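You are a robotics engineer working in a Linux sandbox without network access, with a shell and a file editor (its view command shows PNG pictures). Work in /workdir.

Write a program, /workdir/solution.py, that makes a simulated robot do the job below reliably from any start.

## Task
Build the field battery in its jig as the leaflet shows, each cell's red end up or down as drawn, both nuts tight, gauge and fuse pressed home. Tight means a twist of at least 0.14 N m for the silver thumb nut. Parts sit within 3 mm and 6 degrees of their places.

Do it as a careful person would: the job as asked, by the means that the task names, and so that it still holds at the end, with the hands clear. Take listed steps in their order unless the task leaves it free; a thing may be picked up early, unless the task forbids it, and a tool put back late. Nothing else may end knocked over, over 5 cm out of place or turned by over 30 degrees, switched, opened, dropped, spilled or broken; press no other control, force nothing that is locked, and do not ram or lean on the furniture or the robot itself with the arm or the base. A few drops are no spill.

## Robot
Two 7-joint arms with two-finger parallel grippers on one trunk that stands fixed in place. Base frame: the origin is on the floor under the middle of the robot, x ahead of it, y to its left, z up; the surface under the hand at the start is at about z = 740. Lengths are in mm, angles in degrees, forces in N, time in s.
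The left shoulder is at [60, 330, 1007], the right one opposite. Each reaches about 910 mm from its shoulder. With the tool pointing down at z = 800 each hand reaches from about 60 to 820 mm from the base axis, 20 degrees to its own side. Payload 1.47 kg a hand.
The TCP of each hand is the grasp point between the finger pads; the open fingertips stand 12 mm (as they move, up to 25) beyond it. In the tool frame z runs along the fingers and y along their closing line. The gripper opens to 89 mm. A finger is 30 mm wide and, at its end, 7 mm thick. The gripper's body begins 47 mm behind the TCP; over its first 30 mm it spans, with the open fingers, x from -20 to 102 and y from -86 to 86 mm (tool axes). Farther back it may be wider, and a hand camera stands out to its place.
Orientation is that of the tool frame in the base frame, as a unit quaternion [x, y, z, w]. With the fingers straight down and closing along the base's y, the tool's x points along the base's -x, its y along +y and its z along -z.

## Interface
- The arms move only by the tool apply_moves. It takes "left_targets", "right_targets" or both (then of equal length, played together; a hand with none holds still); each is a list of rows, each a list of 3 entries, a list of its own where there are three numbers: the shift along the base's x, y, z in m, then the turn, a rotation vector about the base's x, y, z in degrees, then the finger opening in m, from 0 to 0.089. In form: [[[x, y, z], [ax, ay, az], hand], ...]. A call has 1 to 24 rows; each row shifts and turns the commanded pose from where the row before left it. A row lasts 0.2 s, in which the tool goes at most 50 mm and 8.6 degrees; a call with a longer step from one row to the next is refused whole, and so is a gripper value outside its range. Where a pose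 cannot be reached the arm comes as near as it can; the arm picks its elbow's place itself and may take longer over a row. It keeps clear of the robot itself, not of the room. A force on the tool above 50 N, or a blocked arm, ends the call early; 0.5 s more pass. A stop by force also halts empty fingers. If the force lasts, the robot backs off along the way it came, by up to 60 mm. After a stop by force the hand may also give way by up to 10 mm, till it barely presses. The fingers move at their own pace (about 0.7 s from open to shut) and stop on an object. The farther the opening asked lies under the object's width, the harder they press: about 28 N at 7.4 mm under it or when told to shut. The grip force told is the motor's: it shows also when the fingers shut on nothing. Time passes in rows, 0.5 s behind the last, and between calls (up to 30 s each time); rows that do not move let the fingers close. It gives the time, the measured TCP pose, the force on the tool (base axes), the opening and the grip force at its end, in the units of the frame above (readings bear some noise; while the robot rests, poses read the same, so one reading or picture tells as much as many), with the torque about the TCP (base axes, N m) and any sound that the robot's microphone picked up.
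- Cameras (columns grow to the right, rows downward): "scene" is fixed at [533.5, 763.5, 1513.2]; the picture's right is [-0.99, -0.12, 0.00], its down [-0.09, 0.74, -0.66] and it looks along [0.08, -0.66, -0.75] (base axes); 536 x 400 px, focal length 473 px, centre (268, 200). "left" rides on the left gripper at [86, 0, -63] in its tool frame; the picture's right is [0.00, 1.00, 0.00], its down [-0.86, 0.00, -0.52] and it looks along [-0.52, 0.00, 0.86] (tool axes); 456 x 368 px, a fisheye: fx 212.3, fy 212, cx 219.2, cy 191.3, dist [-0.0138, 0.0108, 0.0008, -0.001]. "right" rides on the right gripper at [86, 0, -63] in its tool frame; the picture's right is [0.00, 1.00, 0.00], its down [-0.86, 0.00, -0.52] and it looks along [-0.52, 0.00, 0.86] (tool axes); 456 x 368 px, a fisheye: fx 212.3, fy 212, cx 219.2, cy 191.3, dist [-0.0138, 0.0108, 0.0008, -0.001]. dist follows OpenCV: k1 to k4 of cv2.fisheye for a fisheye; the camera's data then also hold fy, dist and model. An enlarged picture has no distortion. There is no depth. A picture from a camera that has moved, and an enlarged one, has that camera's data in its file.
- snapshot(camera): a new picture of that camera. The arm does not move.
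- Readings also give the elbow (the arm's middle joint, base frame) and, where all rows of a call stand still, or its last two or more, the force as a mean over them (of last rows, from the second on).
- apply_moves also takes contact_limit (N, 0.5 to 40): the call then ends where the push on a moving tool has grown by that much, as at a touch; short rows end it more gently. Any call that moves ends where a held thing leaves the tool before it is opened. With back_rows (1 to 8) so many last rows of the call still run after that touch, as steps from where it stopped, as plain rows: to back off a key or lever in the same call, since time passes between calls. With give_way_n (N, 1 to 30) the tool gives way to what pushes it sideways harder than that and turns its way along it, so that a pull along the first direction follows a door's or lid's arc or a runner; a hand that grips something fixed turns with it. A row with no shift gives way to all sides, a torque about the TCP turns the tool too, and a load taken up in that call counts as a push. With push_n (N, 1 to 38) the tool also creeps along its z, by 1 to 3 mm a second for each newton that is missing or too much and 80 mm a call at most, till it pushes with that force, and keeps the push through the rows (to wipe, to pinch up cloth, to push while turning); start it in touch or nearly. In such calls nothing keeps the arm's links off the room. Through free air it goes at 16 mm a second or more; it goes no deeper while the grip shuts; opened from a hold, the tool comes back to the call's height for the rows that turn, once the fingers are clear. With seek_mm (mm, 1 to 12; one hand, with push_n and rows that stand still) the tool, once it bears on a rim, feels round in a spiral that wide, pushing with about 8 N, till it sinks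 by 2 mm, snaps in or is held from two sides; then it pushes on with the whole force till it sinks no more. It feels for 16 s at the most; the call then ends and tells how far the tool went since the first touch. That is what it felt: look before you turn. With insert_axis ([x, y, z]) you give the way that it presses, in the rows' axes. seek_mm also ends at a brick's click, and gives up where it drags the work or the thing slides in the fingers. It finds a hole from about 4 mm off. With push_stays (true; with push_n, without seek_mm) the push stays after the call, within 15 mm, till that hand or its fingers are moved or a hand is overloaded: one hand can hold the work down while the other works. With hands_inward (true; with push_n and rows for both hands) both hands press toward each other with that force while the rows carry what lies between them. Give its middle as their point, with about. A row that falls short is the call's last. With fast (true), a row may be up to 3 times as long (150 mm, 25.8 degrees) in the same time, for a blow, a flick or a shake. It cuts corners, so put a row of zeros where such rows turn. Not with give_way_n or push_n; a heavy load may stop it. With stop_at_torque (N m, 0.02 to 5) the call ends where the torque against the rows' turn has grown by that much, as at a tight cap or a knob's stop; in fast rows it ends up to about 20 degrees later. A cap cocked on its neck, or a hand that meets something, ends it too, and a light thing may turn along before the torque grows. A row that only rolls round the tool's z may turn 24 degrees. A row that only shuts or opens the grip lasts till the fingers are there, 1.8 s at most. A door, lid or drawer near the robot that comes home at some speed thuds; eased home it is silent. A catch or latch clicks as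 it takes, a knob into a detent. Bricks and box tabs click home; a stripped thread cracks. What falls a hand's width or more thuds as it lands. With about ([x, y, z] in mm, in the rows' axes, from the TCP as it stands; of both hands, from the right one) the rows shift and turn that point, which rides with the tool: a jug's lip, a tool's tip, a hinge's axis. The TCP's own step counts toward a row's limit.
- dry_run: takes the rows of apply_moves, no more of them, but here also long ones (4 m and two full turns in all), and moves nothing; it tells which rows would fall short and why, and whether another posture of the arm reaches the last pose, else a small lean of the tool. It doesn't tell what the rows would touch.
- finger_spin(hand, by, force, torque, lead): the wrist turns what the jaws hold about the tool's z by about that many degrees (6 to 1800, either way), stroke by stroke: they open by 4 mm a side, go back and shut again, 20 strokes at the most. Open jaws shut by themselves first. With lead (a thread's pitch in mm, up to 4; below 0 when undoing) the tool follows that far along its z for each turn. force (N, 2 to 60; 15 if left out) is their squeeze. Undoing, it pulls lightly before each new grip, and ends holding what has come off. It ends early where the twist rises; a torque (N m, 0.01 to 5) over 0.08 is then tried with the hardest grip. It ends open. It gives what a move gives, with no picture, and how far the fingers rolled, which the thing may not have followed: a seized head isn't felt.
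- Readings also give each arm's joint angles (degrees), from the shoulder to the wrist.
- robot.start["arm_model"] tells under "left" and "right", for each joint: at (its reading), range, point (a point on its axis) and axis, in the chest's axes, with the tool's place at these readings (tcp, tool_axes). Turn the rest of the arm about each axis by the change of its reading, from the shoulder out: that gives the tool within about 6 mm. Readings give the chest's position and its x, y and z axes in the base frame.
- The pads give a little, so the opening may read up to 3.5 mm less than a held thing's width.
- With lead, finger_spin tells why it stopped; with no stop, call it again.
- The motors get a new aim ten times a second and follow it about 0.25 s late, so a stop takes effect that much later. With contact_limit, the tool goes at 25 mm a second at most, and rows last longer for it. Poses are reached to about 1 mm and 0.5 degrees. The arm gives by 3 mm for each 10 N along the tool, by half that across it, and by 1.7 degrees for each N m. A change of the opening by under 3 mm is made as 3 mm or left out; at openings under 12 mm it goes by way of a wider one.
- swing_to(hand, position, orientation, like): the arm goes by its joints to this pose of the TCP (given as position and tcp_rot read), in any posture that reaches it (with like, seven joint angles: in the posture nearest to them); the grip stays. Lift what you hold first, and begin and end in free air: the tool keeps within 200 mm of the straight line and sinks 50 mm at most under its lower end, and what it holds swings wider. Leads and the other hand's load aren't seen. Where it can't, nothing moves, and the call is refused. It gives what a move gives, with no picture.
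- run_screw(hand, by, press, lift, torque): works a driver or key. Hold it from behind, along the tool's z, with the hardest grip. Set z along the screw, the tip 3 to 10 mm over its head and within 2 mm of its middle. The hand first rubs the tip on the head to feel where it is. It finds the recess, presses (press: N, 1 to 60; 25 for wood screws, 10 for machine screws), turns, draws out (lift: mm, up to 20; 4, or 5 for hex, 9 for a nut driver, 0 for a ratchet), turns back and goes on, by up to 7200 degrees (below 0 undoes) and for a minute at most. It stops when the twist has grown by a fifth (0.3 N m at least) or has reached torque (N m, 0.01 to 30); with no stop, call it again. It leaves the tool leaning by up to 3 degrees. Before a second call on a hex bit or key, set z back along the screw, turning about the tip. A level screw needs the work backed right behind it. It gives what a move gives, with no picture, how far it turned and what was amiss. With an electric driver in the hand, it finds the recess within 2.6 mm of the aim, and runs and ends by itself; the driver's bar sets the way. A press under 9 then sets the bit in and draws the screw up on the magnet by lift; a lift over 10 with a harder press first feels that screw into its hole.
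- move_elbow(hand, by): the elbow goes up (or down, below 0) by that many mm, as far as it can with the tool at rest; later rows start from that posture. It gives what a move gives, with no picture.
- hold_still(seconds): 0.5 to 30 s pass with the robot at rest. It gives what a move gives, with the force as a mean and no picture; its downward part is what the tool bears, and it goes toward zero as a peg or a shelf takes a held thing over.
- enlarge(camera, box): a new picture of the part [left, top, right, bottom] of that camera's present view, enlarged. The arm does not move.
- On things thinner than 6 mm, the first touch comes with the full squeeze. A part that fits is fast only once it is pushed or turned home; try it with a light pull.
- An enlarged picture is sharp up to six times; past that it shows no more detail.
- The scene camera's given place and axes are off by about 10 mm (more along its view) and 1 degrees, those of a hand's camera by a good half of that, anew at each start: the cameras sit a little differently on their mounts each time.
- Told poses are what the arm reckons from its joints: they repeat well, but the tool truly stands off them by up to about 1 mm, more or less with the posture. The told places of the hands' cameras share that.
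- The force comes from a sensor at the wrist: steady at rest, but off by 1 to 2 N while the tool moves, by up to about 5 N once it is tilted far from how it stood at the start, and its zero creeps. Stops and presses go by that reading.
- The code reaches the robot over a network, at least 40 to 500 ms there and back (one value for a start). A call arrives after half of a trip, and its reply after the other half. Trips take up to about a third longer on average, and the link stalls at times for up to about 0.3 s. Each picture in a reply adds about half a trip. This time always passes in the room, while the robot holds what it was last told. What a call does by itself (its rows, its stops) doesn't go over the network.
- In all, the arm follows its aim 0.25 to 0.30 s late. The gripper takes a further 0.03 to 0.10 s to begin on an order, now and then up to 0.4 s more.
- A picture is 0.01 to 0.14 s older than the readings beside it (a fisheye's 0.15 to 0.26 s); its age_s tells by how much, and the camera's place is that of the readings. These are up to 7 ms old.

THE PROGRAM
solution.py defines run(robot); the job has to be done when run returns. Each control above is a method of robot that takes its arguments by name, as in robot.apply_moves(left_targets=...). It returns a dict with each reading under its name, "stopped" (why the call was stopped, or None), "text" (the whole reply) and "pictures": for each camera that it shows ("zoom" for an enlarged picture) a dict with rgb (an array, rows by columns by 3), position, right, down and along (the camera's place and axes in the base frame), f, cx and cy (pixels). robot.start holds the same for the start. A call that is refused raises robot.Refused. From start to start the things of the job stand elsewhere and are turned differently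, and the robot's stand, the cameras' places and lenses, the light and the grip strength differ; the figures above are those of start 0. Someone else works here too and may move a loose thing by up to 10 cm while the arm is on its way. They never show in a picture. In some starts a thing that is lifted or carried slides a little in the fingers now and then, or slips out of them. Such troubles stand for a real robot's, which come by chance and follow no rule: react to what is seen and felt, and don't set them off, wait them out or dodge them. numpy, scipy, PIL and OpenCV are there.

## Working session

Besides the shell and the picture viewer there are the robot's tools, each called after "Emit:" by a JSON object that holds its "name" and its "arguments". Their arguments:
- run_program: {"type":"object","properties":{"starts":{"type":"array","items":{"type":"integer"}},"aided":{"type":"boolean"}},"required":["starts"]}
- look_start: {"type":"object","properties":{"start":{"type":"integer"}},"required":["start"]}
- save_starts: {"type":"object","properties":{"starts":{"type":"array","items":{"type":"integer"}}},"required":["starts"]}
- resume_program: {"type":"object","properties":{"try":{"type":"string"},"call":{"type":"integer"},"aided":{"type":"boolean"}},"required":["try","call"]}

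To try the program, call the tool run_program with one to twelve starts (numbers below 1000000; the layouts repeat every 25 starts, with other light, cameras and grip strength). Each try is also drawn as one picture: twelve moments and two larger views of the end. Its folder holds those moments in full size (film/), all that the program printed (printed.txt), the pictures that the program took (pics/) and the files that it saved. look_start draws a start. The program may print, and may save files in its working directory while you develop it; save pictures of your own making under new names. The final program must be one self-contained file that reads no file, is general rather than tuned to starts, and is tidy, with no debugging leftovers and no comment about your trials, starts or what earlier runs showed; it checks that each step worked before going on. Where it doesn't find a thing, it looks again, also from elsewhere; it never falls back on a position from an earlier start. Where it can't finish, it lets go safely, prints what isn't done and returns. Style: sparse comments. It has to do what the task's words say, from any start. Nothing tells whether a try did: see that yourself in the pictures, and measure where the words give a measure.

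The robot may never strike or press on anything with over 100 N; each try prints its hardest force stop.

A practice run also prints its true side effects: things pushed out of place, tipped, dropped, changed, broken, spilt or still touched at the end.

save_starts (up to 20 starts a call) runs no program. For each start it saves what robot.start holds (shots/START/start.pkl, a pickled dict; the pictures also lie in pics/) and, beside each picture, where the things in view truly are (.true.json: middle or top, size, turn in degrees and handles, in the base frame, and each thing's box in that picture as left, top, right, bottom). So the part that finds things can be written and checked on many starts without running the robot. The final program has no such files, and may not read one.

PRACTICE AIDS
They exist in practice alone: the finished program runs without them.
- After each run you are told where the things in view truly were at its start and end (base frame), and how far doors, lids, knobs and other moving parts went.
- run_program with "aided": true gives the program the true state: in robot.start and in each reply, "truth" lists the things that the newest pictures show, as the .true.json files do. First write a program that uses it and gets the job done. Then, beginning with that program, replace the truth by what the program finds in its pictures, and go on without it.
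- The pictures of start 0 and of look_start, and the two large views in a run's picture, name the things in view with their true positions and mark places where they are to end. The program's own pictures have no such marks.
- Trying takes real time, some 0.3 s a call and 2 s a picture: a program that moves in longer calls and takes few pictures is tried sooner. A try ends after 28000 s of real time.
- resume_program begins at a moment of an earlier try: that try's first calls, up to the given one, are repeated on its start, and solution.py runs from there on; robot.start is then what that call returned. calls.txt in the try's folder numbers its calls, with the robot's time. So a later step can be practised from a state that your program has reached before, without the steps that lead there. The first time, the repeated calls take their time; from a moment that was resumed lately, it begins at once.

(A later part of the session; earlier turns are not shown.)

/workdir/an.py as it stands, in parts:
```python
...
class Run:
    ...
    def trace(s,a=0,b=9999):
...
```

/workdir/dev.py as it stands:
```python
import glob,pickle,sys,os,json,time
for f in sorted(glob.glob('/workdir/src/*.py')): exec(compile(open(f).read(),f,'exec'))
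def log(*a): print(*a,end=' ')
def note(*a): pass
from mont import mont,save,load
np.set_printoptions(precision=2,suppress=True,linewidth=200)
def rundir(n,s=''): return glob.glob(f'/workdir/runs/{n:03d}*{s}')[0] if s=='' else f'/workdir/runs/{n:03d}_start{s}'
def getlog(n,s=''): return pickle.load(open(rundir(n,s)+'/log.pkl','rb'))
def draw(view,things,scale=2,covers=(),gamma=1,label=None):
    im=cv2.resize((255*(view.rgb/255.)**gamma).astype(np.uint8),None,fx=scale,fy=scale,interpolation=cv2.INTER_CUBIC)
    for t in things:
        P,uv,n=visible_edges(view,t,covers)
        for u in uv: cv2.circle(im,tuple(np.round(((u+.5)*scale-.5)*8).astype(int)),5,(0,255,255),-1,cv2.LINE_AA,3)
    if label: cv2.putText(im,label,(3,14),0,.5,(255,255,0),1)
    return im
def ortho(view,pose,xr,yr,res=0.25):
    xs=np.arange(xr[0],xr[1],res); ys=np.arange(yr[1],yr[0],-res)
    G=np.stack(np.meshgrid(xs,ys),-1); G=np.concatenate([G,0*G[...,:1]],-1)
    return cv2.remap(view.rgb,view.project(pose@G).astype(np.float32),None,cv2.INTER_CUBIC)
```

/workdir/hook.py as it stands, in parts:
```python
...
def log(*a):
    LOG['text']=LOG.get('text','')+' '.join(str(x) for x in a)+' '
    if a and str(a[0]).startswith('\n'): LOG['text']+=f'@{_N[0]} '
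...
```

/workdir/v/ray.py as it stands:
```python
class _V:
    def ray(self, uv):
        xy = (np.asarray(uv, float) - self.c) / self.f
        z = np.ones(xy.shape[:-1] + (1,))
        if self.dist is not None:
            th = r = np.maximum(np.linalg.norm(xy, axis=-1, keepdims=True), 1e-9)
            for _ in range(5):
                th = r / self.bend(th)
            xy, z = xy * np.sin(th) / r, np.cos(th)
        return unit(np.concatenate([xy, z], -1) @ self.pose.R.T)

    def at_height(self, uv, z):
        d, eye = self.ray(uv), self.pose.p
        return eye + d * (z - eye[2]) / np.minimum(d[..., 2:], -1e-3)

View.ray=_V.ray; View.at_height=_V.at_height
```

```bash
cd /workdir && cat src/g_bench.py src/e_find.py
```

```text
# ---------------------------------------------------------------- knowing the bench

SPOTS = ((0, -180), (220, -160), (220, 80), (-210, -170), (-380, -110), (-290, 90))


def facing(arm, eye, target, roll):
    """A tool pose whose camera looks at the target from `eye`, or from as near to it as the arm gets."""
    for _ in range(40):
        d = unit(target - eye)
        R = rot(unit(np.cross(-Z, d)) * between(-Z, d)) @ tool(eye, azimuth(eye - arm.shoulder) + roll, 20).R
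        pose = Pose(eye - R @ CAMERA.p, R)
        if 280 < arm.stretch(pose) < REACH - 25:
            break
        eye = eye + 15 * unit((eye - arm.shoulder) * [1, 1, 0]) * np.sign(400 - arm.stretch(pose))
    return pose


def square(frame, x, y, half_x, half_y, heights=(0,)):
    return frame @ [[x + i * half_x, y + j * half_y, z] for i in (-1, 1) for j in (-1, 1) for z in heights]


def calibrate(arm):
    """Learn where the camera truly sits from its view of the open fingers; true if they show clearly."""
    kind, tcp, slack = fingers_kind(arm.width), arm.pose, (5, 5, 5, 1, 1, 1)
    views = [arm.zoom(tcp @ points) for points in (kind.cloud, *kind.shape.solids)]
    for view in views:
        view.fingers = []
    camera = views[0].pose
    rough = [sweep(views[0], Thing(kind, tcp.shifted(depth * camera.R[:, 2])), [0], 12, (), camera.R) for depth in range(-8, 9, 4)]
    fingers = max(rough, key=lambda f: agreement(views[:1], settle(views[:1], f, slack, (6, 4, 3, 2), (), tcp.R)))
    settle(views, fingers, slack, axes=tcp.R)
    log("cal", round(agreement(views, fingers), 2), CAMERA.inv @ fingers.pose.inv @ camera)
    if agreement(views, fingers) < 0.75:
        return False
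    arm.camera = fingers.pose.inv @ camera
    return True


def parking_place(arm):
    return tool([260, arm.sign * 630, 1120], arm.sign * 50)


class Bench:
    """Where everything stands, and the ways of the two arms between it."""

    def __init__(self, robot):
        self.link = Link(robot)
        self.arms = [Arm(self.link, "right"), Arm(self.link, "left")]
        self.frame = self.jig = self.leaflet = self.lost = None
        self.fixed, self.loose, self.built = [], [], []

    def other(self, arm):
        return self.arms[arm is self.arms[0]]

    def handiest(self, point):
        return min(self.arms, key=lambda arm: abs(norm((point - arm.shoulder)[:2]) - 500))

    def things(self, but=None):
        return [t for t in self.fixed + self.built + self.loose if t is not but]

    def clear(self, arm, path, margin):
        """Whether the hand and its load keep away from the leaflet and the other hand along the path."""
        other = self.other(arm)
        cloud = np.concatenate([t.cloud for t in (self.leaflet, hand(other.pose, other.width)) if t])
        moving = [hand(pose, arm.width) for pose in path] + [arm.carried(pose) for pose in path if arm.load]
        return all(thing.gap(cloud) >= margin for thing in moving)

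    def headroom(self, arm, pose):
        return min(t.bottom for t in [hand(pose, 20)] + ([arm.carried(pose)] if arm.load else [])) - TRAVEL

    def above(self, arm, pose, headroom=0.0):
        return pose.shifted(Z * max(0.0, headroom - self.headroom(arm, pose)))

    def drawn_back(self, arm, pose, by):
        return pose.shifted(by * (0.4 * Z - unit(self.frame.R[:, 1] + unit((pose.p - arm.shoulder) * [1, 1, 0]))))

    def rise(self, arm):
        top = self.above(arm, arm.pose)
        if not arm.at(top, 1):
            arm.move(top, step=20)

    def glide_over(self, arm, goal):
        """Go by rows, round the leaflet and the other hand."""
        for first, last in ((0, 0), (70, 0), (0, 70), (70, 70), (140, 140), (210, 210), (-70, -70)):
            stops = [arm.pose, self.drawn_back(arm, arm.pose, first), self.drawn_back(arm, goal, last), goal]
            legs = [arm.glide(a, b) for a, b, wanted in zip(stops, stops[1:], (first, True, last)) if wanted]
            path = [self.above(arm, pose) for leg in legs for pose in leg]
            if all(map(arm.within_reach, path[:-1])) and self.clear(arm, path[:-1], 8):
                return arm.move(*path, goal, rest=2)

    def swing_over(self, arm, goal):
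        """Go by the joints, well above the bench, which also brings the elbow up."""
        def aloft(pose):
            poses = [self.drawn_back(arm, self.above(arm, pose, 60), by) for by in (0, 70, 150)]
            return [p for p in poses if 260 < arm.stretch(p) < REACH - 10]

        for start in aloft(arm.pose):
            if not arm.at(start):
                arm.move(start)
            for end in aloft(goal):
                posture = arm.posture(end)
                way = [] if posture is None else arm.swing_way(posture)
                if way and min(self.headroom(arm, pose) for pose in way) > 10 and self.clear(arm, way, 24):
                    try:
                        arm.swing(end, posture)
                    except Refusal:
                        log("REFUSED")
                        continue
                    return arm.move(goal, rest=2)
        log("NOSWING")

    def travel(self, arm, goal, alone=True):
        """Go over the bench to a pose in free air."""
        if alone:
            self.park(self.other(arm))
        self.rise(arm)
        awkward = abs(arm.reading("joint angles")[2]) > 60
        awkward |= any(norm(p.p - parking_place(arm).p) < 10 or between(p.R[:, 2], -Z) > 75 for p in (arm.pose, goal))
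        for way in (self.swing_over, self.glide_over) if awkward else (self.glide_over, self.swing_over):
            way(arm, goal)
            if arm.at(goal):
                return
        raise Trouble(f"the {arm.side} hand does not get to its place")

    def park(self, arm):
        if not arm.at(parking_place(arm), 10):
            self.travel(arm, parking_place(arm), False)

    def hover(self, arm, x, y, z, tilt):
        pose = tool([x, arm.sign * y, z], 0, tilt)
        with suppress(Refusal):
            arm.swing(pose, arm.posture(pose))
        arm.play(arm.still(4))

    def calibrate_cameras(self):
        for arm in self.arms:
            for x, y in ((560, 200), (560, 420), (620, 150)):
                self.hover(arm, x, y, 1010, 35)
                if calibrate(arm):
                    break
            else:
                raise Trouble(f"the {arm.side} camera does not show its fingers clearly")

    def look_from(self, arm, eye, target, roll=0.0):
        """Turn the camera on the target, as far as the arm gets there."""
        pose = facing(arm, self.frame @ eye, self.frame @ target, roll)
        if arm.posture(pose) is not None:
            with suppress(Trouble):
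                self.travel(arm, pose)

    def find_jig(self):
        """Set the bench's frame on the jig; returns close views of it and wide ones round it."""
        for x, y in ((420, 300), (480, 150), (330, 480)):
            for arm in self.arms:
                self.hover(arm, x, y, 1080, 31)
            score, rough = max((spot_jig(arm.snapshot()) for arm in self.arms), key=lambda f: f[0])
            log("jig", round(score, 2))
            if score < 0.18:
                continue
            self.frame, arm, views, wide = rough, self.handiest(rough.p), [], []
            for aside in (130, 0, -130):
                self.look_from(arm, (aside, -110, 270), (0, 0, 0))
                views.append(arm.zoom(square(rough, 0, 0, 120, 50, (0, 60))))
                wide += [arm.snapshot()] if aside else []
            jig = Thing(JIG, spot_jig(views[1], rough.p, 60, 1.5, rough.yaw + np.arange(-8, 9))[1])
            self.frame = settle(views, jig, (5, 5, 0, 0, 0, 2), (8, 6, 4, 3, 3, 3)).pose
            log(round(agreement(views, jig, (), 2), 2), self.frame)
            if agreement(views, jig, (), 2) > 0.55:
                return [take_grey(view, self.frame) for view in views], [take_grey(view, self.frame) for view in wide]
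        raise Trouble("no jig is to be seen")

    def bench_views(self, spots, aside=0.0):
        """Pictures of spots on the bench, each from above and aslant."""
        views = []
        for arm in sorted(self.arms, key=lambda arm: arm.at(parking_place(arm), 10)):
            for x, y in (spot for spot in spots if self.handiest(self.frame @ [*spot, 0]) is arm):
                side = np.copysign(1, x)
                for dx, dy, z, roll in ((aside, -70, 340, 0), (aside - 190 * side, -130 - abs(aside), 300, 70 * side)):
                    self.look_from(arm, (x + dx, y + dy, z), (x, y, 0), roll)
                    views.append(take_grey(arm.zoom(square(self.frame, x, y, 150, 125), 0), self.frame))
        return views

    def survey(self):
        self.calibrate_cameras()
        views, wide = self.find_jig()
        self.jig = max((Thing(JIG, self.frame @ turn) for turn in JIG.likenesses()), key=lambda jig: markings(views, jig))
        self.leaflet = spot_leaflet(wide, self.frame)
        self.fixed = [self.jig, self.leaflet]
        views += self.bench_views(SPOTS)
        for kind in (RACK, TRAY):
            self.fixed += find(views, kind, (self.frame, *BENCH), self.fixed, 1, [self.jig])
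        for kind in COUNTS:
            self.take_stock(views, kind)
        self.search()

    def missing(self, kind):
        return COUNTS[kind] - sum(t.kind is kind for t in self.loose + self.built)

    def take_stock(self, views, kind, region=BENCH):
        """Look in the views for those of this kind that are not accounted for."""
        if self.missing(kind):
            self.loose += find(views, kind, (self.frame, *region), self.fixed + self.built, self.missing(kind),
                               [self.jig] + self.loose)

    def search(self):
        """Go over the whole bench again, from other places, while any part is missing."""
        for aside in (60, -60):
            if any(map(self.missing, COUNTS)):
                log("\nsearch")
                views, self.loose = self.bench_views(SPOTS, aside), []
                for kind in COUNTS:
                    self.take_stock(views, kind)

    def look_round(self, thing):
        """Look for a thing round the place where it was last."""
        x, y, _ = self.frame.inv @ thing.middle
        half = 125 + thing.kind.size.max() / 2
        self.take_stock(self.bench_views([(x, y)]), thing.kind, ((x - half, x + half), (y - half, y + half)))

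# ---------------------------------------------------------------- finding things

BENCH = ((-490, 350), (-300, 240))


def settle(views, thing, slack, reaches=(6, 4, 3, 2, 2), covers=(), axes=UPRIGHT):
    """Fit the thing's pose to the edges in the views; `slack` is how far it may be off along and about `axes`."""
    start, pivot = thing.pose, Pose(thing.middle, axes)
    x, free = np.zeros(6), np.flatnonzero(slack)

    def placed(x):
        return pivot.nudged(x * slack) @ pivot.inv @ start

    for reach in reaches:
        matches, weights = [], []
        for view in views:
            P, uv, normal = visible_edges(view, thing, covers)
            if len(P):
                offset, weight = match_edges(view, uv, normal, reach)
                matches.append((view, P, uv + normal * offset[:, None], normal))
                weights.append(weight)
        if not matches:
            break

        def misfit(x):
            return np.concatenate([((v.project(placed(x) @ P) - uv) * n).sum(1) for v, P, uv, n in matches])

        e, step = misfit(x), np.zeros(len(free))
        J = np.array([(misfit(x + 1e-3 * np.eye(6)[i]) - e) / 1e-3 for i in free]).T
        for _ in range(6):
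            w = 0.3 * np.concatenate(weights) / (1 + ((e + J @ step) / (0.3 * reach)) ** 2)
            step = -np.linalg.solve(J.T @ (J * w[:, None]) + np.eye(len(free)), J.T @ (w * e) + x[free])
        x[free] += step
        thing.pose = placed(x)
    return thing


def agreement(views, thing, covers=(), within=1.0):
    """The share of the thing's visible edges that the pictures show."""
    hits = [[0.0] * 5]
    for view in views:
        P, uv, normal = visible_edges(view, thing, covers)
        if len(P):
            offset, weight = match_edges(view, uv, normal, 3)
            hits.append((abs(offset) < within) * np.clip(2.5 * weight, 0, 1))
    return float(np.mean(np.concatenate(hits)))


def markings(views, thing, covers=()):
    """How well the thing's coloured marks show where they should."""
    shown = []
    for view in views:
        for point, colour in thing.kind.marks:
            p = thing.pose @ [point]
            uv = view.project(p)
            if view.inside(uv)[0] and view.unhidden(p, [thing, *covers])[0]:
                shown.append(view.sample(view.colours[colour], uv)[0])
    return float(np.mean(shown)) if shown else 0.5


def grid(x, y, z, cell):
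    return np.stack(np.meshgrid(np.arange(*x, cell), np.arange(*y, cell), [z], indexing="ij"), -1)[:, :, 0]


def outline(lx, ly, yaw, cell, rounded=False):
    """A small map of the distance outside a rectangle or circle, and of the side (0 to 3) each point is on."""
    s = np.arange(-(n := int(np.hypot(lx, ly) / 2 / cell + 20 / cell)), n + 1) * cell
    p = np.stack(np.meshgrid(s, s, indexing="ij"), -1) @ rot([0, 0, yaw])[:2, :2]
    dx, dy = abs(p[..., 0]) - lx / 2, abs(p[..., 1]) - ly / 2
    side = np.where(dx > dy, p[..., 0] > 0, 2 + (p[..., 1] > 0))
    return np.linalg.norm(p, axis=-1) - lx / 2 if rounded else np.maximum(dx, dy), side


def mean_over(image, mask):
    return cv2.filter2D(image, -1, mask.astype(np.float32) / mask.sum(), borderType=cv2.BORDER_CONSTANT)


def spot_jig(view, near=(600, 0), half=520, cell=3.0, yaws=range(-180, 0, 3)):
    """The wooden ring round a dark middle, with a score."""
    places = grid(*((c - half - 130, c + half + 130) for c in near[:2]), TABLE + 7, cell)
    uv = view.project(places)
    rgb = view.sample(view.rgb, uv).astype(np.float32) * view.inside(uv)[..., None]
    warm = np.log((rgb[..., 0] + 15) / (rgb[..., 2] + 15)).clip(-0.3, 0.8)
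    found = []
    for yaw in yaws:
        d, side = outline(212, 72, yaw, cell)
        ring = np.minimum(*(mean_over(warm, (abs(d) < 4) & (side == i)) for i in (2, 3)))
        score = ring - np.maximum(mean_over(warm, d < -9), mean_over(warm, abs(d - 14) < 4))
        k = np.unravel_index(score.argmax(), score.shape)
        found.append((float(score[k]), flat(*places[k][:2], TABLE, yaw)))
    return max(found, key=lambda f: f[0])


def take_grey(view, jig):
    """Set the view's white balance from the bare table in it."""
    uv = view.project(jig @ grid((-480, 310), (-280, 120), 0, 5.0)).reshape(-1, 2)
    rgb = view.sample(view.rgb, uv[view.inside(uv)]).astype(float) + 1
    plain = (rgb.max(1) < 1.45 * rgb.min(1)) & (rgb.min(1) > 35)
    if plain.sum() > 20:
        view.grey = np.median(rgb[plain], axis=0)
    return view


def spot_leaflet(views, jig):
    """The pale sheet that leans behind the jig."""
    x, y = np.meshgrid(np.arange(-260, 261, 10), np.arange(70, 280, 5))
    places = np.stack([x, y, 0 * x], -1).reshape(-1, 1, 3)
    along = np.linspace(-200, 200, 14)
    inner = [[a, 0, 6] for a in along] + [[a, 0, h] for a in (-204, 204) for h in (20, 50, 80)]
    outer = [[a, -8, 0] for a in along] + [[a, 0, h] for a in (-222, 222) for h in (20, 50, 80)]
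    found = []
    for yaw in range(-40, 41, 2):
        R, score = rot([0, 0, yaw]) @ rot([-30, 0, 0]), 0
        for view in views:
            a, b = (view.project(jig @ (places + np.array(p) @ R.T)) for p in (inner, outer))
            step = view.sample(view.colours["bright"], a) - view.sample(view.colours["bright"], b)
            score = score + (step * view.inside(a) * view.inside(b)).mean(1)
        found.append((score.max(), jig @ Pose(places[score.argmax(), 0], R)))
    return Thing(LEAFLET, max(found, key=lambda f: f[0])[1])


def colour_plan(views, colour, places, heights, covers):
    """How much of the colour shows over each place; tall things count most where seen from the side."""
    total, count = 0, 1e-6
    for view in views:
        free = view.uncovered(covers)
        for h in heights:
            p = places + Z * h
            uv, ray = view.project(p), p - view.pose.p
            weight = view.inside(uv) * view.sample(free, uv) * (ray @ view.pose.R[:, 2] > 20)
            distance = np.linalg.norm(ray, axis=-1)
            if len(heights) > 1:
                weight = weight * (view.f[0] / distance) ** 2 * np.clip(np.hypot(*ray.T[:2]).T / distance - 0.25, 0.01, 0.3)
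            else:
                weight = weight * (view.f[0] * ray[..., 2] / distance ** 2) ** 4
            total, count = total + weight * view.sample(view.colours[colour], uv), count + weight
    return np.where(count > 2e-6, total / count, 0.35 * (colour == "black")).astype(np.float32)


def height_under(point, things):
    """How far the rack or the tray raises what stands at this point."""
    under = [t for t in things if t.kind in (RACK, TRAY) and np.all(abs(t.pose.inv @ point)[:2] < t.kind.size[:2] / 2)]
    return max([t.kind.size[2] for t in under], default=0.0)


def candidates(views, kind, rest, region, covers, taken, most, cell=2.0):
    """Poses in which the kind's colour fills the outline of its coloured patch, with scores."""
    frame, xs, ys = region
    places = frame @ grid(xs, ys, 0, cell)
    lx, ly, lz = abs(rest) @ kind.patch[1]
    level = (kind.resting(rest, 0, 0, 0, 0) @ kind.patch[0])[2]
    rounded = kind.turns > 2 and abs(rest[2, 2]) > 0.5
    plan = colour_plan(views, kind.colour, places, np.linspace(6, lz - 4, 6) if lz > 40 else [level + 0.3 * lz],
                       [c for c in covers if c.kind not in (RACK, TRAY)])
    yaws, scores = [0] if rounded else np.arange(0, 180, 4 if lx > 100 else 10), []
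    for yaw in yaws:
        d, side = outline(lx, ly, yaw, cell, rounded)
        round_it = np.sort([mean_over(plan, (abs(d - 6) < 2.5) & (side == i)) for i in range(4)], 0)
        scores.append(mean_over(plan, d < -1) - (round_it[2] + round_it[3]) / 2)
    score, turn = np.max(scores, 0), np.argmax(scores, 0)
    found = []
    while len(found) < most and score.max() > 0.04:
        k = np.unravel_index(score.argmax(), score.shape)
        pose = kind.resting(rest, 0, 0, frame.yaw + yaws[turn[k]])
        pose = pose.shifted((places[k] - pose @ kind.patch[0]) * [1, 1, 0] + Z * height_under(places[k], covers))
        if not any(overlap(Thing(kind, pose), other) for other in taken):
            found.append((float(score[k]), pose))
        score[np.linalg.norm(places - places[k], axis=-1) < min(20, 0.5 * min(lx, ly) + 7)] = 0
    return found


def sweep(view, thing, turns, span, covers=(), axes=UPRIGHT):
    """Turn the thing about the last of the axes and shift it along the others, to where its edges are strongest."""
    pivot, start, best = Pose(thing.pose @ thing.kind.patch[0], axes), thing.pose, (-1, thing.pose)
    pixel = norm(view.pose.p - pivot.p) / view.f[0]
    step = max(1.5 * pixel, span / 7)
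    shifts = grid((-span, span + 0.01), (-span, span + 0.01), 0, step).reshape(-1, 1, 3) @ axes.T
    for turn in turns:
        thing.pose = pivot.nudged([0, 0, 0, 0, 0, turn]) @ pivot.inv @ start
        P, _, normal = visible_edges(view, thing, covers)
        if len(P) > 5:
            some = slice(None, None, len(P) // 150 + 1)
            uv, across = view.project(thing.pose @ P[some] + shifts), normal[some] * step / pixel
            change = view.sample(view.tone, uv + across) - view.sample(view.tone, uv - across)
            strength = np.sqrt(np.minimum(np.linalg.norm(change, axis=-1), 0.5)).mean(1)
            if strength.max() > best[0]:
                best = (strength.max(), thing.pose.shifted(shifts[strength.argmax(), 0]))
    thing.pose = best[1]
    return thing


def as_seen(view, thing):
    """A copy of the thing's kind whose edges are those that the view shows of it."""
    P, uv, normal = visible_edges(view, thing)
    offset, weight = match_edges(view, uv, normal, 6)
    axes = view.pose.R[:, :2].T @ thing.pose.R
    pixel = (view.pose.inv @ thing.pose @ P)[:, 2] / view.f[0]
    points, tangents = P + (normal * (offset * pixel)[:, None]) @ axes, np.c_[normal[:, 1], -normal[:, 0]] @ axes
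    kind = copy(thing.kind)
    kind.shape = Shape().add(points[weight > 0.4], tangents[weight > 0.4])
    return kind


class Load:
    """A part in the fingers; `hold` is the tool's pose in the part's axes."""

    def __init__(self, arm, thing, view):
        self.arm, self.kind, self.width = arm, thing.kind, arm.width
        self.hold, self.look = thing.pose.inv @ arm.pose, as_seen(view, thing)

    def check(self, view):
        """Follow the part if the picture shows that it has slid between the pads since it was gripped."""
        tcp = self.arm.pose
        held, axes = tcp @ self.hold.inv, tcp.R @ ON_SIDE

        def merit(part):
            moved = norm(part.middle - held @ self.kind.middle) + norm(rotvec(part.pose.R @ held.R.T)) / 3
            return agreement([view], part, (), 1.5) - 0.01 * moved

        before = merit(Thing(self.look, held))
        log(f"m{before:.2f}")
        if before < 0.85:
            starts = [Thing(self.look, held.shifted(-Z * drop)) for drop in np.arange(-3, 9, 0.75)]
            starts += [Thing(self.look, tcp.nudged([0, 0, 0, 0, turn, 0]) @ self.hold.inv) for turn in range(-12, 13, 2)]
            best = max((settle([view], part, (1, 1, 0.1, 0.1, 0.1, 1.5), (6, 4, 3, 2), (), axes) for part in starts), key=merit)
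            if merit(best) > before + 0.1:
                log("SLID", round(merit(best), 2), (tcp.R.T @ (best.middle - held @ self.kind.middle)).round(1), rotvec(tcp.R.T @ best.pose.R @ self.hold.R).round())
                self.hold = best.pose.inv @ tcp


def seeing(views, point, most=3):
    """The sharpest views of this point, one from each standpoint."""
    good = []
    for v in sorted(views, key=lambda v: norm(v.pose.p - point) / v.f[0]):
        fresh = all(norm(v.pose.p - other.pose.p) > 20 for other in good)
        if fresh and v.inside(v.project(point), 15) and (v.pose.inv @ point)[2] > 20 and v.unhidden(point[None])[0]:
            good.append(v)
    return good[:most]


def find(views, kind, region, covers, most=1, taken=()):
    """Up to `most` things of this kind, the surest first."""
    found = []
    for rest in kind.rests:
        for score, pose in candidates(views, kind, rest, region, covers, taken, 2 * most + (8 if kind is BLACK else 3)):
            shown = seeing(views, pose @ kind.middle)
            if not shown:
                continue
            rounded = kind.turns > 2 and rest is not ON_END
            turns = [0] if rounded else np.arange(-30, 31, 1.5) if kind in (LID, BLACK) else np.arange(-10, 11, 2.5)
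            for half in (0, 180) if kind.turns == 1 or abs(rest[2, 2]) < 0.5 else (0,):
                thing = sweep(shown[0], Thing(kind, pose), np.add(turns, half), 7 if kind in (CELL, BLACK) else 4, covers)
                settle(shown[:1], thing, (5, 5, 0.3 if kind.size[0] > 100 else 1.5, 0, 0, 5), (4, 3, 2), covers)
                fit, marks = agreement(shown[:1], thing, covers, 1.3), markings(shown[:2], thing, covers)
                found.append((fit + score + 0.5 * marks, thing, shown))
    things = []
    for sure, thing, shown in sorted(found, key=lambda f: -f[0]):
        if sure > 1.25 and len(things) < most and not any(overlap(thing, other) for other in [*things, *taken]):
            log(f"{kind.name[:3]}{sure:.2f}")
            level = TABLE + height_under(thing.middle, covers) + thing.extent[2] / 2
            sight = shown[0].pose.p - thing.middle
            thing.pose = thing.pose.shifted(sight / sight[2] * (level - thing.middle[2]))
            things.append(thing)
    return things


def other_way_round(view, thing, covers):
    """The thing with its ends exchanged, if the view shows it so; else None."""
    kind = thing.kind
    turn = rot([0, 0, 180]) if kind.turns == 1 else OVERTURNED
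    turned = Thing(kind, thing.pose @ Pose(kind.patch[0] - turn @ kind.patch[0], turn))
    settle([view], turned, (2, 2, 0, 0, 0, 2), (4, 3, 2), covers)
    as_is, reversed_ = (agreement([view], t, covers, 1.5) + markings([view], t, covers) for t in (thing, turned))
    log(f"r{as_is - reversed_:.2f}")
    return turned if reversed_ > as_is + 0.1 else None


def overlap(a, b):
    """Whether the middle of either lies over the other."""
    def over(a, b):
        p = b.pose.inv @ np.r_[a.middle[:2], b.middle[2]] - b.kind.middle
        return np.all(abs(p) < b.kind.size / 2 + 4)

    return over(a, b) or over(b, a)
```

```bash
cd /workdir && cat src/f_plan.py an.py; cat tx.py
```

```text
# ---------------------------------------------------------------- planning grasps

TRAVEL = TABLE + 128
PAD = grid((-15.5, 16), (0, 1), 0, 1.0) + np.arange(-30, 0.1)[:, None] * Z
NEVER = float("inf")


def hand(pose, opening):
    return Thing(hand_kind(round(opening)), pose)


def stands_round(thing):
    return thing.kind.turns > 2 and abs(thing.pose.R[2, 2]) > 0.7


class Grasp:
    """`hold` is the tool's pose in the part's axes."""

    def __init__(self, hold, width, cost):
        self.hold, self.width, self.cost = hold, width, cost


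def grasps(thing):
    """Ways to pinch the thing as it lies, with the tool leaning about the fingers' closing line."""
    kind, pose, found = thing.kind, thing.pose, []
    up = int(abs(pose.R[2]).argmax())
    height, level = kind.size[up], [i for i in range(3) if i != up]
    depths = {min(height - 1.0, d) for d in (28, 21, 15, 11, 8)}
    offsets = (0, -9, 9, -12, 12, -15, 15, -18, 18) if up != 2 else (0,)
    for i, j in [level] if stands_round(thing) else [level, level[::-1]]:
        width = kind.size[i]
        for side in () if width > 62 else (90,) if stands_round(thing) else (90, -90):
            yaw = azimuth(pose.R[:, i]) + side
            ahead = rot([0, 0, yaw]) @ X
            for tilt in range(-30, 71, 10):
                R = tool([0, 0, 0], yaw, tilt).R
                pad = (PAD.reshape(-1, 3) + Z * tip_depth(width)) @ R.T
                low = pad[:, 2].min()
                for depth in depths:
                    along = pad[pad[:, 2] < low + depth] @ ahead
                    for offset in offsets:
                        touch = along[abs(along - along.mean() + offset) < kind.size[j] / 2]
                        if len(touch) > 24:
                            p = thing.middle + ahead * (offset - along.mean()) + Z * (height / 2 - depth - low)
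                            cost = 0.04 * abs(tilt) + 0.03 * abs(offset) + 25 / np.sqrt(len(touch)) + 0.5 * (tilt < 0)
                            found.append(Grasp(pose.inv @ Pose(p, R), width, cost))
    return found


def raised(pose, part=None):
    """The pose straight above at which the hand, and the part it holds, clear the whole bench."""
    bottom = min(hand(pose, 20).bottom, NEVER if part is None else part.bottom)
    return pose.shifted(Z * max(25.0, TRAVEL - bottom))


class Station:
    """A place where a part is picked up or put down, and what stands round it."""

    def __init__(self, thing, others, likenesses, spare):
        self.thing, self.spare = thing, spare
        self.poses = [thing.pose @ turn for turn in likenesses]
        cloud = np.concatenate([other.cloud for other in others])
        self.cloud = cloud[np.linalg.norm(cloud - thing.middle, axis=1) < 330]
        self.bottom = thing.bottom

    def strain(self, arm, pose):
        if pose.R[2, 2] > 0.02 or arm.stretch(pose) > REACH or (pose @ CAMERA.p)[2] < self.thing.middle[2] + 40:
            return NEVER
        top = pose.shifted(Z * (TRAVEL - self.bottom))
        stretch, twist = max(arm.stretch(pose), arm.stretch(top)), arm.attitude(pose)[1]
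        if stretch > REACH or arm.stretch(pose) < 260 or abs(twist) > 155:
            return NEVER
        return 0.05 * max(0.0, stretch - 600) + (twist / 100) ** 2

    def crowding(self, pose, width):
        """What the nearness of other things costs, and the opening that goes with it."""
        floor = hand(pose, width).bottom - TABLE
        best = (NEVER, width)
        for spare, cost in zip(self.spare, (0, 0.7, 1.4)) if floor > 0.3 else ():
            opening = min(OPEN, width + 2 * spare)
            gap = hand(pose, width).gap(self.cloud, 10)
            for lift in (0, 20, 45):
                gap = min(gap, hand(pose.shifted(Z * lift), opening).gap(self.cloud, 10)) if gap > 0.4 else 0
            if gap > 0.4:
                best = min(best, (cost + 5 / gap - 0.5, opening))
            if gap > 6:
                break
        return best

    def options(self, arm, grasp):
        options = [(self.strain(arm, pose @ grasp.hold), k) for k, pose in enumerate(self.poses)]
        return sorted(option for option in options if option[0] < NEVER)

    def best(self, arm, grasp, options, limit):
        """The cheapest Stop for this grasp, if one costs less than the limit."""
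        best = None
        for strain, k in options:
            if strain >= limit:
                break
            pose = self.poses[k] @ grasp.hold
            cost, opening = self.crowding(pose, grasp.width)
            if strain + cost < limit and arm.posture(pose) is not None:
                best, limit = Stop(self.poses[k], opening, strain + cost), strain + cost
        return best


class Stop:
    """The part's pose at a station, in the turn that suits the hand, and how far the fingers open there."""

    def __init__(self, part, opening, cost):
        self.part, self.opening, self.cost = part, opening, cost


class Plan:
    def __init__(self, arm, grasp, stops):
        self.arm, self.grasp, self.stops = arm, grasp, stops
        self.cost = grasp.cost + sum(stop.cost for stop in stops)


def cheapest(arms, holds, stations, limit=30.0):
    """The best arm and grasp that serve all the stations."""
    ranked = []
    for arm in arms:
        for grasp in holds:
            options = []
            for station in stations:
                if all(options):
                    options.append(station.options(arm, grasp))
            if all(options):
                ranked.append((grasp.cost + sum(o[0][0] for o in options), arm, grasp, options))
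    best = None
    for least, arm, grasp, options in sorted(ranked, key=lambda r: r[0]):
        if least >= limit:
            break
        stops, slack = [], limit - least
        for station, choice in zip(stations, options):
            stop = station.best(arm, grasp, choice, slack + choice[0][0])
            if stop is None:
                break
            stops.append(stop)
            slack -= stop.cost - choice[0][0]
        else:
            best = Plan(arm, grasp, stops)
            limit = best.cost
    return best


def pick_station(thing, others):
    return Station(thing, others, thing.kind.likenesses() if stands_round(thing) else [Pose()], (8, 5, 3))


def place_station(thing, others):
    return Station(thing, others, thing.kind.likenesses(), (4, 2.2))


def meeting(giver, hold_a, taker, hold_b, point):
    """A pose of a cell in mid-air, and the taker's hold on it, that both hands reach without touching."""
    def ranked(arm, poses):
        costs = [(0.02 * norm(arm.attitude(p)[0]) + (arm.attitude(p)[1] / 90) ** 2 + 0.05 * max(0, arm.stretch(p) - 590), k)
                 for k, p in enumerate(poses) if arm.within_reach(p) and arm.stretch(p) > 300 and p.R[2, 2] < 0.2]
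        return sorted(costs)[:6]

    found, turns = [], CELL.likenesses()
    toward_giver = np.sign((hold_a.p - CELL.middle)[2])
    for swing in (-30, -15, 0, 15, 30):
        for pitch in (-20, 0, 20):
            R = rot([0, 0, giver.sign * toward_giver * 90 + swing]) @ rot([0, 90 + pitch, 0])
            poses = [Pose(point - R @ CELL.middle, R) @ turn for turn in turns]
            for cost_a, a in ranked(giver, [p @ hold_a for p in poses]):
                for cost_b, b in ranked(taker, [p @ hold_b for p in poses]):
                    found.append((cost_a + cost_b, poses[a], poses[b]))
    for _, a, b in sorted(found, key=lambda f: f[0])[:200]:
        giving, taking = hand(a @ hold_a, 34), hand(b @ hold_b, 34)
        if taking.gap(giving.cloud) > 7 and all(arm.posture(h.pose) is not None for arm, h in ((giver, giving), (taker, taking))):
            return a, b
    return None


def poking(arms, point, obstacle):
    """The arm and the pose with the least lean in which the shut fingers bear on the point from above."""
    for tilt in range(0, 61, 5):
        found, tip = [], [-14.5 * (tilt > 0), 0, tip_depth(0)]
        for arm in arms:
            R = tool(point, azimuth(point - arm.shoulder), tilt).R
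            pose = Pose(point - R @ tip, R)
            if 280 < arm.stretch(pose) and max(arm.stretch(pose), arm.stretch(raised(pose))) < REACH - 15:
                if hand(pose, 0).gap(obstacle) > 8 and arm.posture(pose) is not None:
                    found.append((arm, pose))
        if found:
            return min(found, key=lambda f: f[0].stretch(f[1]))
    raise Trouble("no hand can press there")
from dev import *
KINDS={k.name:k for k in list(globals().values()) if isinstance(k,Kind)}
exec(open('/workdir/v/ray.py').read()); KINDS['hand']=hand_kind(19); KINDS['fingers']=fingers_kind(88.8); os.system('rm -f v/z.png v/y.png')
NAMES={'lithium cell':CELL,'orange frame':FRAME,'red contact block':RED,'blue contact block':BLUE,'black contact block':BLACK,'pack lid':LID,'silver thumb nut':NUT,'pack fuse':FUSE}
def TH(t): return Thing(KINDS[t[0]],Pose(t[1],t[2]))
def truth(s):
    T={}
    for c in ['scene','left','right']:
        for t in json.load(open(f'/workdir/shots/{s%25}/pics/000_{c}.true.json'))['things']: T[(t['name'],tuple(t['centre']))]=t
    return list(T.values())
class Run:
    def __init__(s,n,start=None):
        s.dir=glob.glob(f'/workdir/runs/{n:03d}*')[0] if start is None else f'/workdir/runs/{n:03d}_start{start}'
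        s.start=start; s.log=pickle.load(open(s.dir+'/log.pkl','rb')); s.V={v['n']:v for v in s.log['views']}; s.calls={c['n']:c for c in s.log['calls']}; s.marks=s.log['marks']; s.fits=s.log['fits']
    def view(s,n,camera=None):
        v=s.V[n]; f=sorted((f for f in glob.glob(f'{s.dir}/pics/*.png') if '/000_' not in f),key=lambda f:int(f.split('/')[-1].split('_')[0]))[::-1][list(s.V)[::-1].index(n)]
        pic=dict(v['pic'],rgb=cv2.imread(f)[...,::-1].copy()); t=Pose(*v['tcp'])
        w=View(pic,t@(camera or (Pose(*v['camera']) if 'camera' in v else CAMERA.nudged(v['mount']))),[Thing(hand_kind(round(v['width']+1),False),t)]); w.n=n; w.tcp=t; w.side=v['side']; return w
    def tcp(s,n,side):
        r=s.calls[n]['reply']; return Pose(r[side+'_position'],Rotation.from_quat(r[side+'_tcp_rot']).as_matrix())
    def trace(s,a=0,b=9999):
        for n,c in s.calls.items():
            if a<=n<=b:
                for m in s.marks:
                    if m['n']==n-1: print('  --',m['tag'])
                A=c['args']; r=c.get('reply',{})
                if c['name'] in('enlarge','snapshot'): print(n,c['name']); continue
                side='left' if 'left_targets' in A or A.get('hand')=='left' else 'right'; rows=A.get(side+'_targets',[])
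                o={k:v for k,v in A.items() if not k.endswith('targets') and k not in('hand','position','orientation','like')}
                d=np.sum([x[0] for x in rows],0)*1000 if rows else np.zeros(3); w=np.sum([x[1] for x in rows],0) if rows else np.zeros(3)
                if not r: print(n,c['name'],'REFUSED',c['refused']); continue
                L=lambda v,k=1: ','.join(f'{x:.{k}f}' for x in v)
                print(n,c['name'][:5],side[0],len(rows),f"d={L(d)} w={norm(w):.0f} g={rows[-1][2]*1000 if rows else 0:.0f}",o or '',f"> {L(r[side+'_position'])} F={L(r[side+'_wrist_force'])} M={L(r[side+'_moment'],2)} w={r[side+'_gripper_width']} g={r[side+'_grasp_force']}",(r['stopped'] or '')[:70])
    def show(s,ns,cols=3,scale=1,gamma=.8,out='v/z.png',overlay=True):
        ims=[]
        for n in ns:
            v=s.view(n); F=[f for f in s.fits if n in f['views']] if overlay else []; im=draw(v,[],scale,gamma=gamma,label=str(n))
            for f in F:
                P,uv,_=visible_edges(v,TH(f['after']),[TH(c) for c in f['covers']])
                for u in uv: cv2.circle(im,tuple(np.round(((u+.5)*scale-.5)*8).astype(int)),4,(0,255,255),-1,cv2.LINE_AA,3)
            ims.append(im)
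        save(out,mont(ims,cols))
    def stock(s):
        st=[m for m in s.marks if m['tag']=='survey'][0]['state']; T=truth(s.start); J=Pose(*st['frame']); out=f'{s.start} J{J.p[:2].round(1)}{J.yaw:.1f}'
        for t,d in zip(st['fixed']+st['loose'],st['dbg']):
            t=TH(t); tt=[u for u in T if NAMES[u['name']] is t.kind]
            e=min([np.r_[t.middle-u['centre']+(t.kind is LID)*4.5*Z,abs(between(t.pose.R[:,2],Z)-u['tilt'])] for u in tt],key=norm) if tt else None
            if d: out+=f' {t.kind.name[:3]}{d[0]}'+('' if e is None else f'/{norm(e):.0f}' if norm(e)<5 else f'/BAD{norm(e):.0f}{(J.inv@t.middle).round()[:2]}')
        print(out)
def restore(r,tag,n=None):
    "an offline Job in the state of a mark"
    m=[m for m in r.marks if m['tag']==tag][-1]; st=m['state']
    class R: start=load(r.start%25)
    b=Job(R); b.frame=Pose(*st['frame']); b.fixed,b.loose,b.built=([TH(t) for t in st[k]] for k in('fixed','loose','built')); b.jig,b.leaflet=b.fixed[:2]
    for a,s in zip(b.arms,st['arms']): a.camera=Pose(*s['camera']) if 'camera' in s else CAMERA.nudged(s['mount']); a.opening=s['opening']
    b.link.state=[c['reply'] for k,c in r.calls.items() if k<=(n or m['n']) and 'left_position' in c.get('reply',{})][-1]
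    return b
"tx.py run [starts] : the logs of a run"
import sys,glob,pickle
for d in sorted(glob.glob(f'/workdir/runs/{int(sys.argv[1]):03d}_*')):
    if len(sys.argv)>2 and d.split('start')[-1] not in sys.argv[2:]: continue
    L=pickle.load(open(d+'/log.pkl','rb')); print('==',d.split('/')[-1]); print(L.get('text'))
```

```bash
cd /workdir && cat > t28.py <<'E'
from an import *
import re
for s in (52,53,59,60,67):
    r=Run(28,s); T=r.log['text']
    for m in re.finditer(r'TROUBLE the (\w+) slipped out of the fingers @(\d+)',T):
        n=int(m.group(2)); print('==',s,m.group(1),n); r.trace(n-3,n); print(r.calls[n]['reply']['text'][:0], r.calls[n]['reply'].get('sound'))
E
python t28.py 2>&1 | cut -c1-230
```

```text
== 52 cell 100
97 apply l 2 d=0.0,0.0,0.0 w=0 g=6  > 776.5,188.5,812.6 F=-0.2,0.2,0.5 M=0.01,-0.05,-0.01 w=18.4 g=27.9 
98 enlarge
99 apply l 3 d=0.0,0.0,20.0 w=0 g=6  > 776.3,188.3,832.9 F=-0.2,0.2,-0.3 M=-0.02,-0.04,-0.02 w=18.4 g=27.7 
100 apply l 6 d=-0.3,-0.0,107.4 w=0 g=6  > 776.8,188.8,935.9 F=-0.2,0.2,-0.1 M=-0.03,-0.03,-0.02 w=5.6 g=0.1 stopped in row 6 (left hand): the held thing left the tool; the comman
 None
== 52 cell 119
116 apply l 3 d=0.0,0.0,20.0 w=0 g=6  > 735.7,181.4,833.2 F=-0.2,0.2,-0.3 M=-0.02,-0.03,-0.02 w=18.4 g=27.7 
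117 apply l 6 d=-0.3,0.0,107.0 w=0 g=6  > 735.5,181.2,938.7 F=-0.3,0.2,-0.7 M=-0.03,-0.06,0.00 w=18.4 g=27.7 
118 apply l 1 d=-0.1,-0.1,0.3 w=0 g=6  > 735.8,180.8,939.3 F=-0.2,0.1,-0.5 M=-0.02,-0.05,0.00 w=18.4 g=27.6 
119 apply l 7 d=-36.4,-143.6,0.1 w=0 g=6  > 703.7,55.4,940.3 F=0.0,0.5,-0.1 M=-0.04,-0.03,-0.01 w=5.2 g=0.0 stopped in row 4 (left hand): the held thing left the tool; the comman
 None
== 53 nut 465
462 apply l 2 d=0.0,0.0,0.0 w=0 g=9  > 730.1,196.3,768.6 F=1.1,0.0,0.1 M=0.05,0.15,-0.02 w=20.8 g=25.8 
463 enlarge
464 apply l 3 d=0.0,0.0,20.0 w=0 g=9  > 729.3,196.4,788.2 F=1.0,0.1,0.2 M=0.03,0.13,-0.03 w=20.4 g=0.0 
465 apply l 6 d=-0.4,-0.0,108.3 w=0 g=9  > 729.8,196.3,793.0 F=1.1,0.1,0.5 M=0.03,0.16,-0.05 w=10.0 g=0.1 stopped in row 1 (left hand): the held thing left the tool; the comman
 None
== 59 nut 489
486 apply l 2 d=0.0,0.0,0.0 w=0 g=9  > 757.2,169.6,770.1 F=-0.6,-0.9,0.0 M=0.15,-0.10,0.07 w=22.0 g=27.8 
487 enlarge
488 apply l 3 d=0.0,0.0,20.0 w=0 g=9  > 757.5,169.3,790.4 F=-0.2,-0.8,-0.3 M=0.12,-0.06,0.04 w=22.0 g=28.0 
489 apply l 6 d=-0.1,-0.3,107.8 w=0 g=9  > 757.3,167.9,899.0 F=0.0,-1.0,-0.3 M=0.15,-0.05,0.05 w=9.9 g=0.1 stopped in row 6 (left hand): the held thing left the tool; the comman
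 None
== 60 cell 258
255 apply l 2 d=0.0,0.0,0.0 w=0 g=6  > 621.7,119.3,801.9 F=0.6,0.3,-0.1 M=-0.07,0.10,-0.02 w=18.1 g=27.5 
256 enlarge
257 apply l 3 d=0.0,0.0,20.0 w=0 g=6  > 622.5,119.3,822.2 F=0.6,0.3,-0.7 M=-0.07,0.10,-0.02 w=18.1 g=27.4 
258 apply l 6 d=0.6,0.2,107.4 w=0 g=6  > 622.3,119.6,894.0 F=0.9,0.3,-0.5 M=-0.05,0.14,-0.02 w=5.5 g=0.1 stopped in row 5 (left hand): the held thing left the tool; the comman
 None
== 60 frame 324
321 apply r 1 d=0.0,0.0,0.0 w=0 g=46  > 583.5,-11.4,766.5 F=0.2,-0.2,1.3 M=0.06,0.05,0.00 w=58.0 g=27.7 
322 apply r 2 d=0.0,0.0,0.0 w=0 g=46  > 583.5,-11.4,766.5 F=-0.5,-0.8,2.2 M=-0.05,0.08,-0.02 w=58.0 g=28.2 
323 enlarge
324 apply r 3 d=0.0,0.0,20.0 w=0 g=46  > 583.3,-11.6,786.5 F=0.0,-0.3,0.4 M=0.03,0.01,-0.02 w=45.6 g=0.1 stopped in row 3 (right hand): the held thing left the tool; the comma
 None
== 67 cell 181
178 apply l 1 d=0.0,0.0,0.0 w=0 g=6  > 732.4,232.6,828.7 F=-0.5,0.2,0.1 M=-0.03,-0.04,-0.01 w=18.0 g=27.8 
179 apply l 2 d=0.0,0.0,0.0 w=0 g=6  > 732.4,232.6,828.8 F=-0.5,0.1,0.2 M=-0.02,-0.03,-0.01 w=18.0 g=27.8 
180 enlarge
181 apply l 3 d=0.0,0.0,20.0 w=0 g=6  > 732.3,232.6,849.5 F=-0.5,0.2,0.0 M=-0.03,-0.07,-0.01 w=6.0 g=0.1 stopped in row 3 (left hand): the held thing left the tool; the comman
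 None
== 67 cell 248
245 enlarge
246 apply l 3 d=0.0,0.0,20.0 w=0 g=6  > 797.6,235.6,826.1 F=-0.9,0.7,-0.1 M=-0.09,-0.12,-0.02 w=18.4 g=27.4 
247 apply l 6 d=-0.0,0.1,108.0 w=0 g=6  > 797.9,235.7,934.5 F=-0.7,0.2,-0.3 M=-0.03,-0.09,0.00 w=18.4 g=28.1 
248 apply l 2 d=0.2,0.1,59.8 w=0 g=6  > 797.6,234.9,993.5 F=-0.9,0.5,0.3 M=-0.07,-0.11,-0.02 w=11.2 g=2.2 
 None
== 67 cell 319
316 apply l 2 d=0.0,0.0,0.0 w=0 g=6  > 821.1,233.9,776.3 F=-1.0,1.0,0.2 M=-0.05,-0.04,-0.07 w=17.2 g=27.5 
317 enlarge
318 apply l 3 d=0.0,0.0,20.0 w=0 g=6  > 821.6,234.1,795.9 F=-0.6,1.0,-0.3 M=-0.07,-0.01,-0.10 w=17.2 g=27.4 
319 apply l 6 d=0.2,0.3,108.4 w=0 g=6  > 821.4,233.7,837.7 F=-0.7,0.7,0.4 M=-0.05,-0.01,-0.07 w=6.0 g=0.1 stopped in row 3 (left hand): the held thing left the tool; the comman
 None
== 67 cell 336
333 apply l 1 d=0.0,0.0,0.0 w=0 g=6  > 841.5,214.3,777.5 F=-0.8,0.7,2.4 M=-0.04,-0.06,-0.06 w=15.6 g=22.8 
334 apply l 2 d=0.0,0.0,0.0 w=0 g=6  > 841.4,214.3,777.5 F=-0.8,0.8,2.7 M=-0.05,-0.07,-0.07 w=15.6 g=22.2 
335 enlarge
336 apply l 3 d=0.0,0.0,20.0 w=0 g=6  > 840.9,214.1,791.6 F=-1.0,0.3,0.3 M=-0.02,-0.05,-0.02 w=6.4 g=0.0 stopped in row 3 (left hand): the held thing left the tool; the comman
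 None
== 67 cell 354
351 apply l 1 d=0.0,0.0,0.0 w=0 g=6  > 842.0,213.9,777.1 F=-0.6,0.9,1.4 M=-0.07,-0.09,-0.09 w=16.4 g=23.6 
352 apply l 2 d=0.0,0.0,0.0 w=0 g=6  > 841.9,214.0,777.1 F=-0.4,0.7,2.2 M=-0.06,-0.11,-0.09 w=16.4 g=22.9 
353 enlarge
354 apply l 3 d=0.0,0.0,20.0 w=0 g=6  > 841.5,214.7,791.6 F=-0.7,0.6,-0.3 M=-0.03,-0.08,-0.05 w=6.8 g=0.1 stopped in row 3 (left hand): the held thing left the tool; the comman
 None
== 67 nut 563
560 apply l 2 d=0.0,0.0,0.0 w=0 g=9  > 717.6,181.0,770.0 F=-1.0,1.2,0.3 M=-0.16,-0.17,0.01 w=21.6 g=27.6 
561 enlarge
562 apply l 3 d=0.0,0.0,20.0 w=0 g=9  > 717.8,181.2,789.8 F=-1.3,1.0,-0.7 M=-0.15,-0.20,0.02 w=21.6 g=27.4 
563 apply l 6 d=0.4,0.0,108.3 w=0 g=9  > 718.4,181.3,886.4 F=-1.8,1.0,-0.2 M=-0.16,-0.25,0.02 w=9.2 g=0.0 stopped in row 6 (left hand): the held thing left the tool; the comman
 None
```

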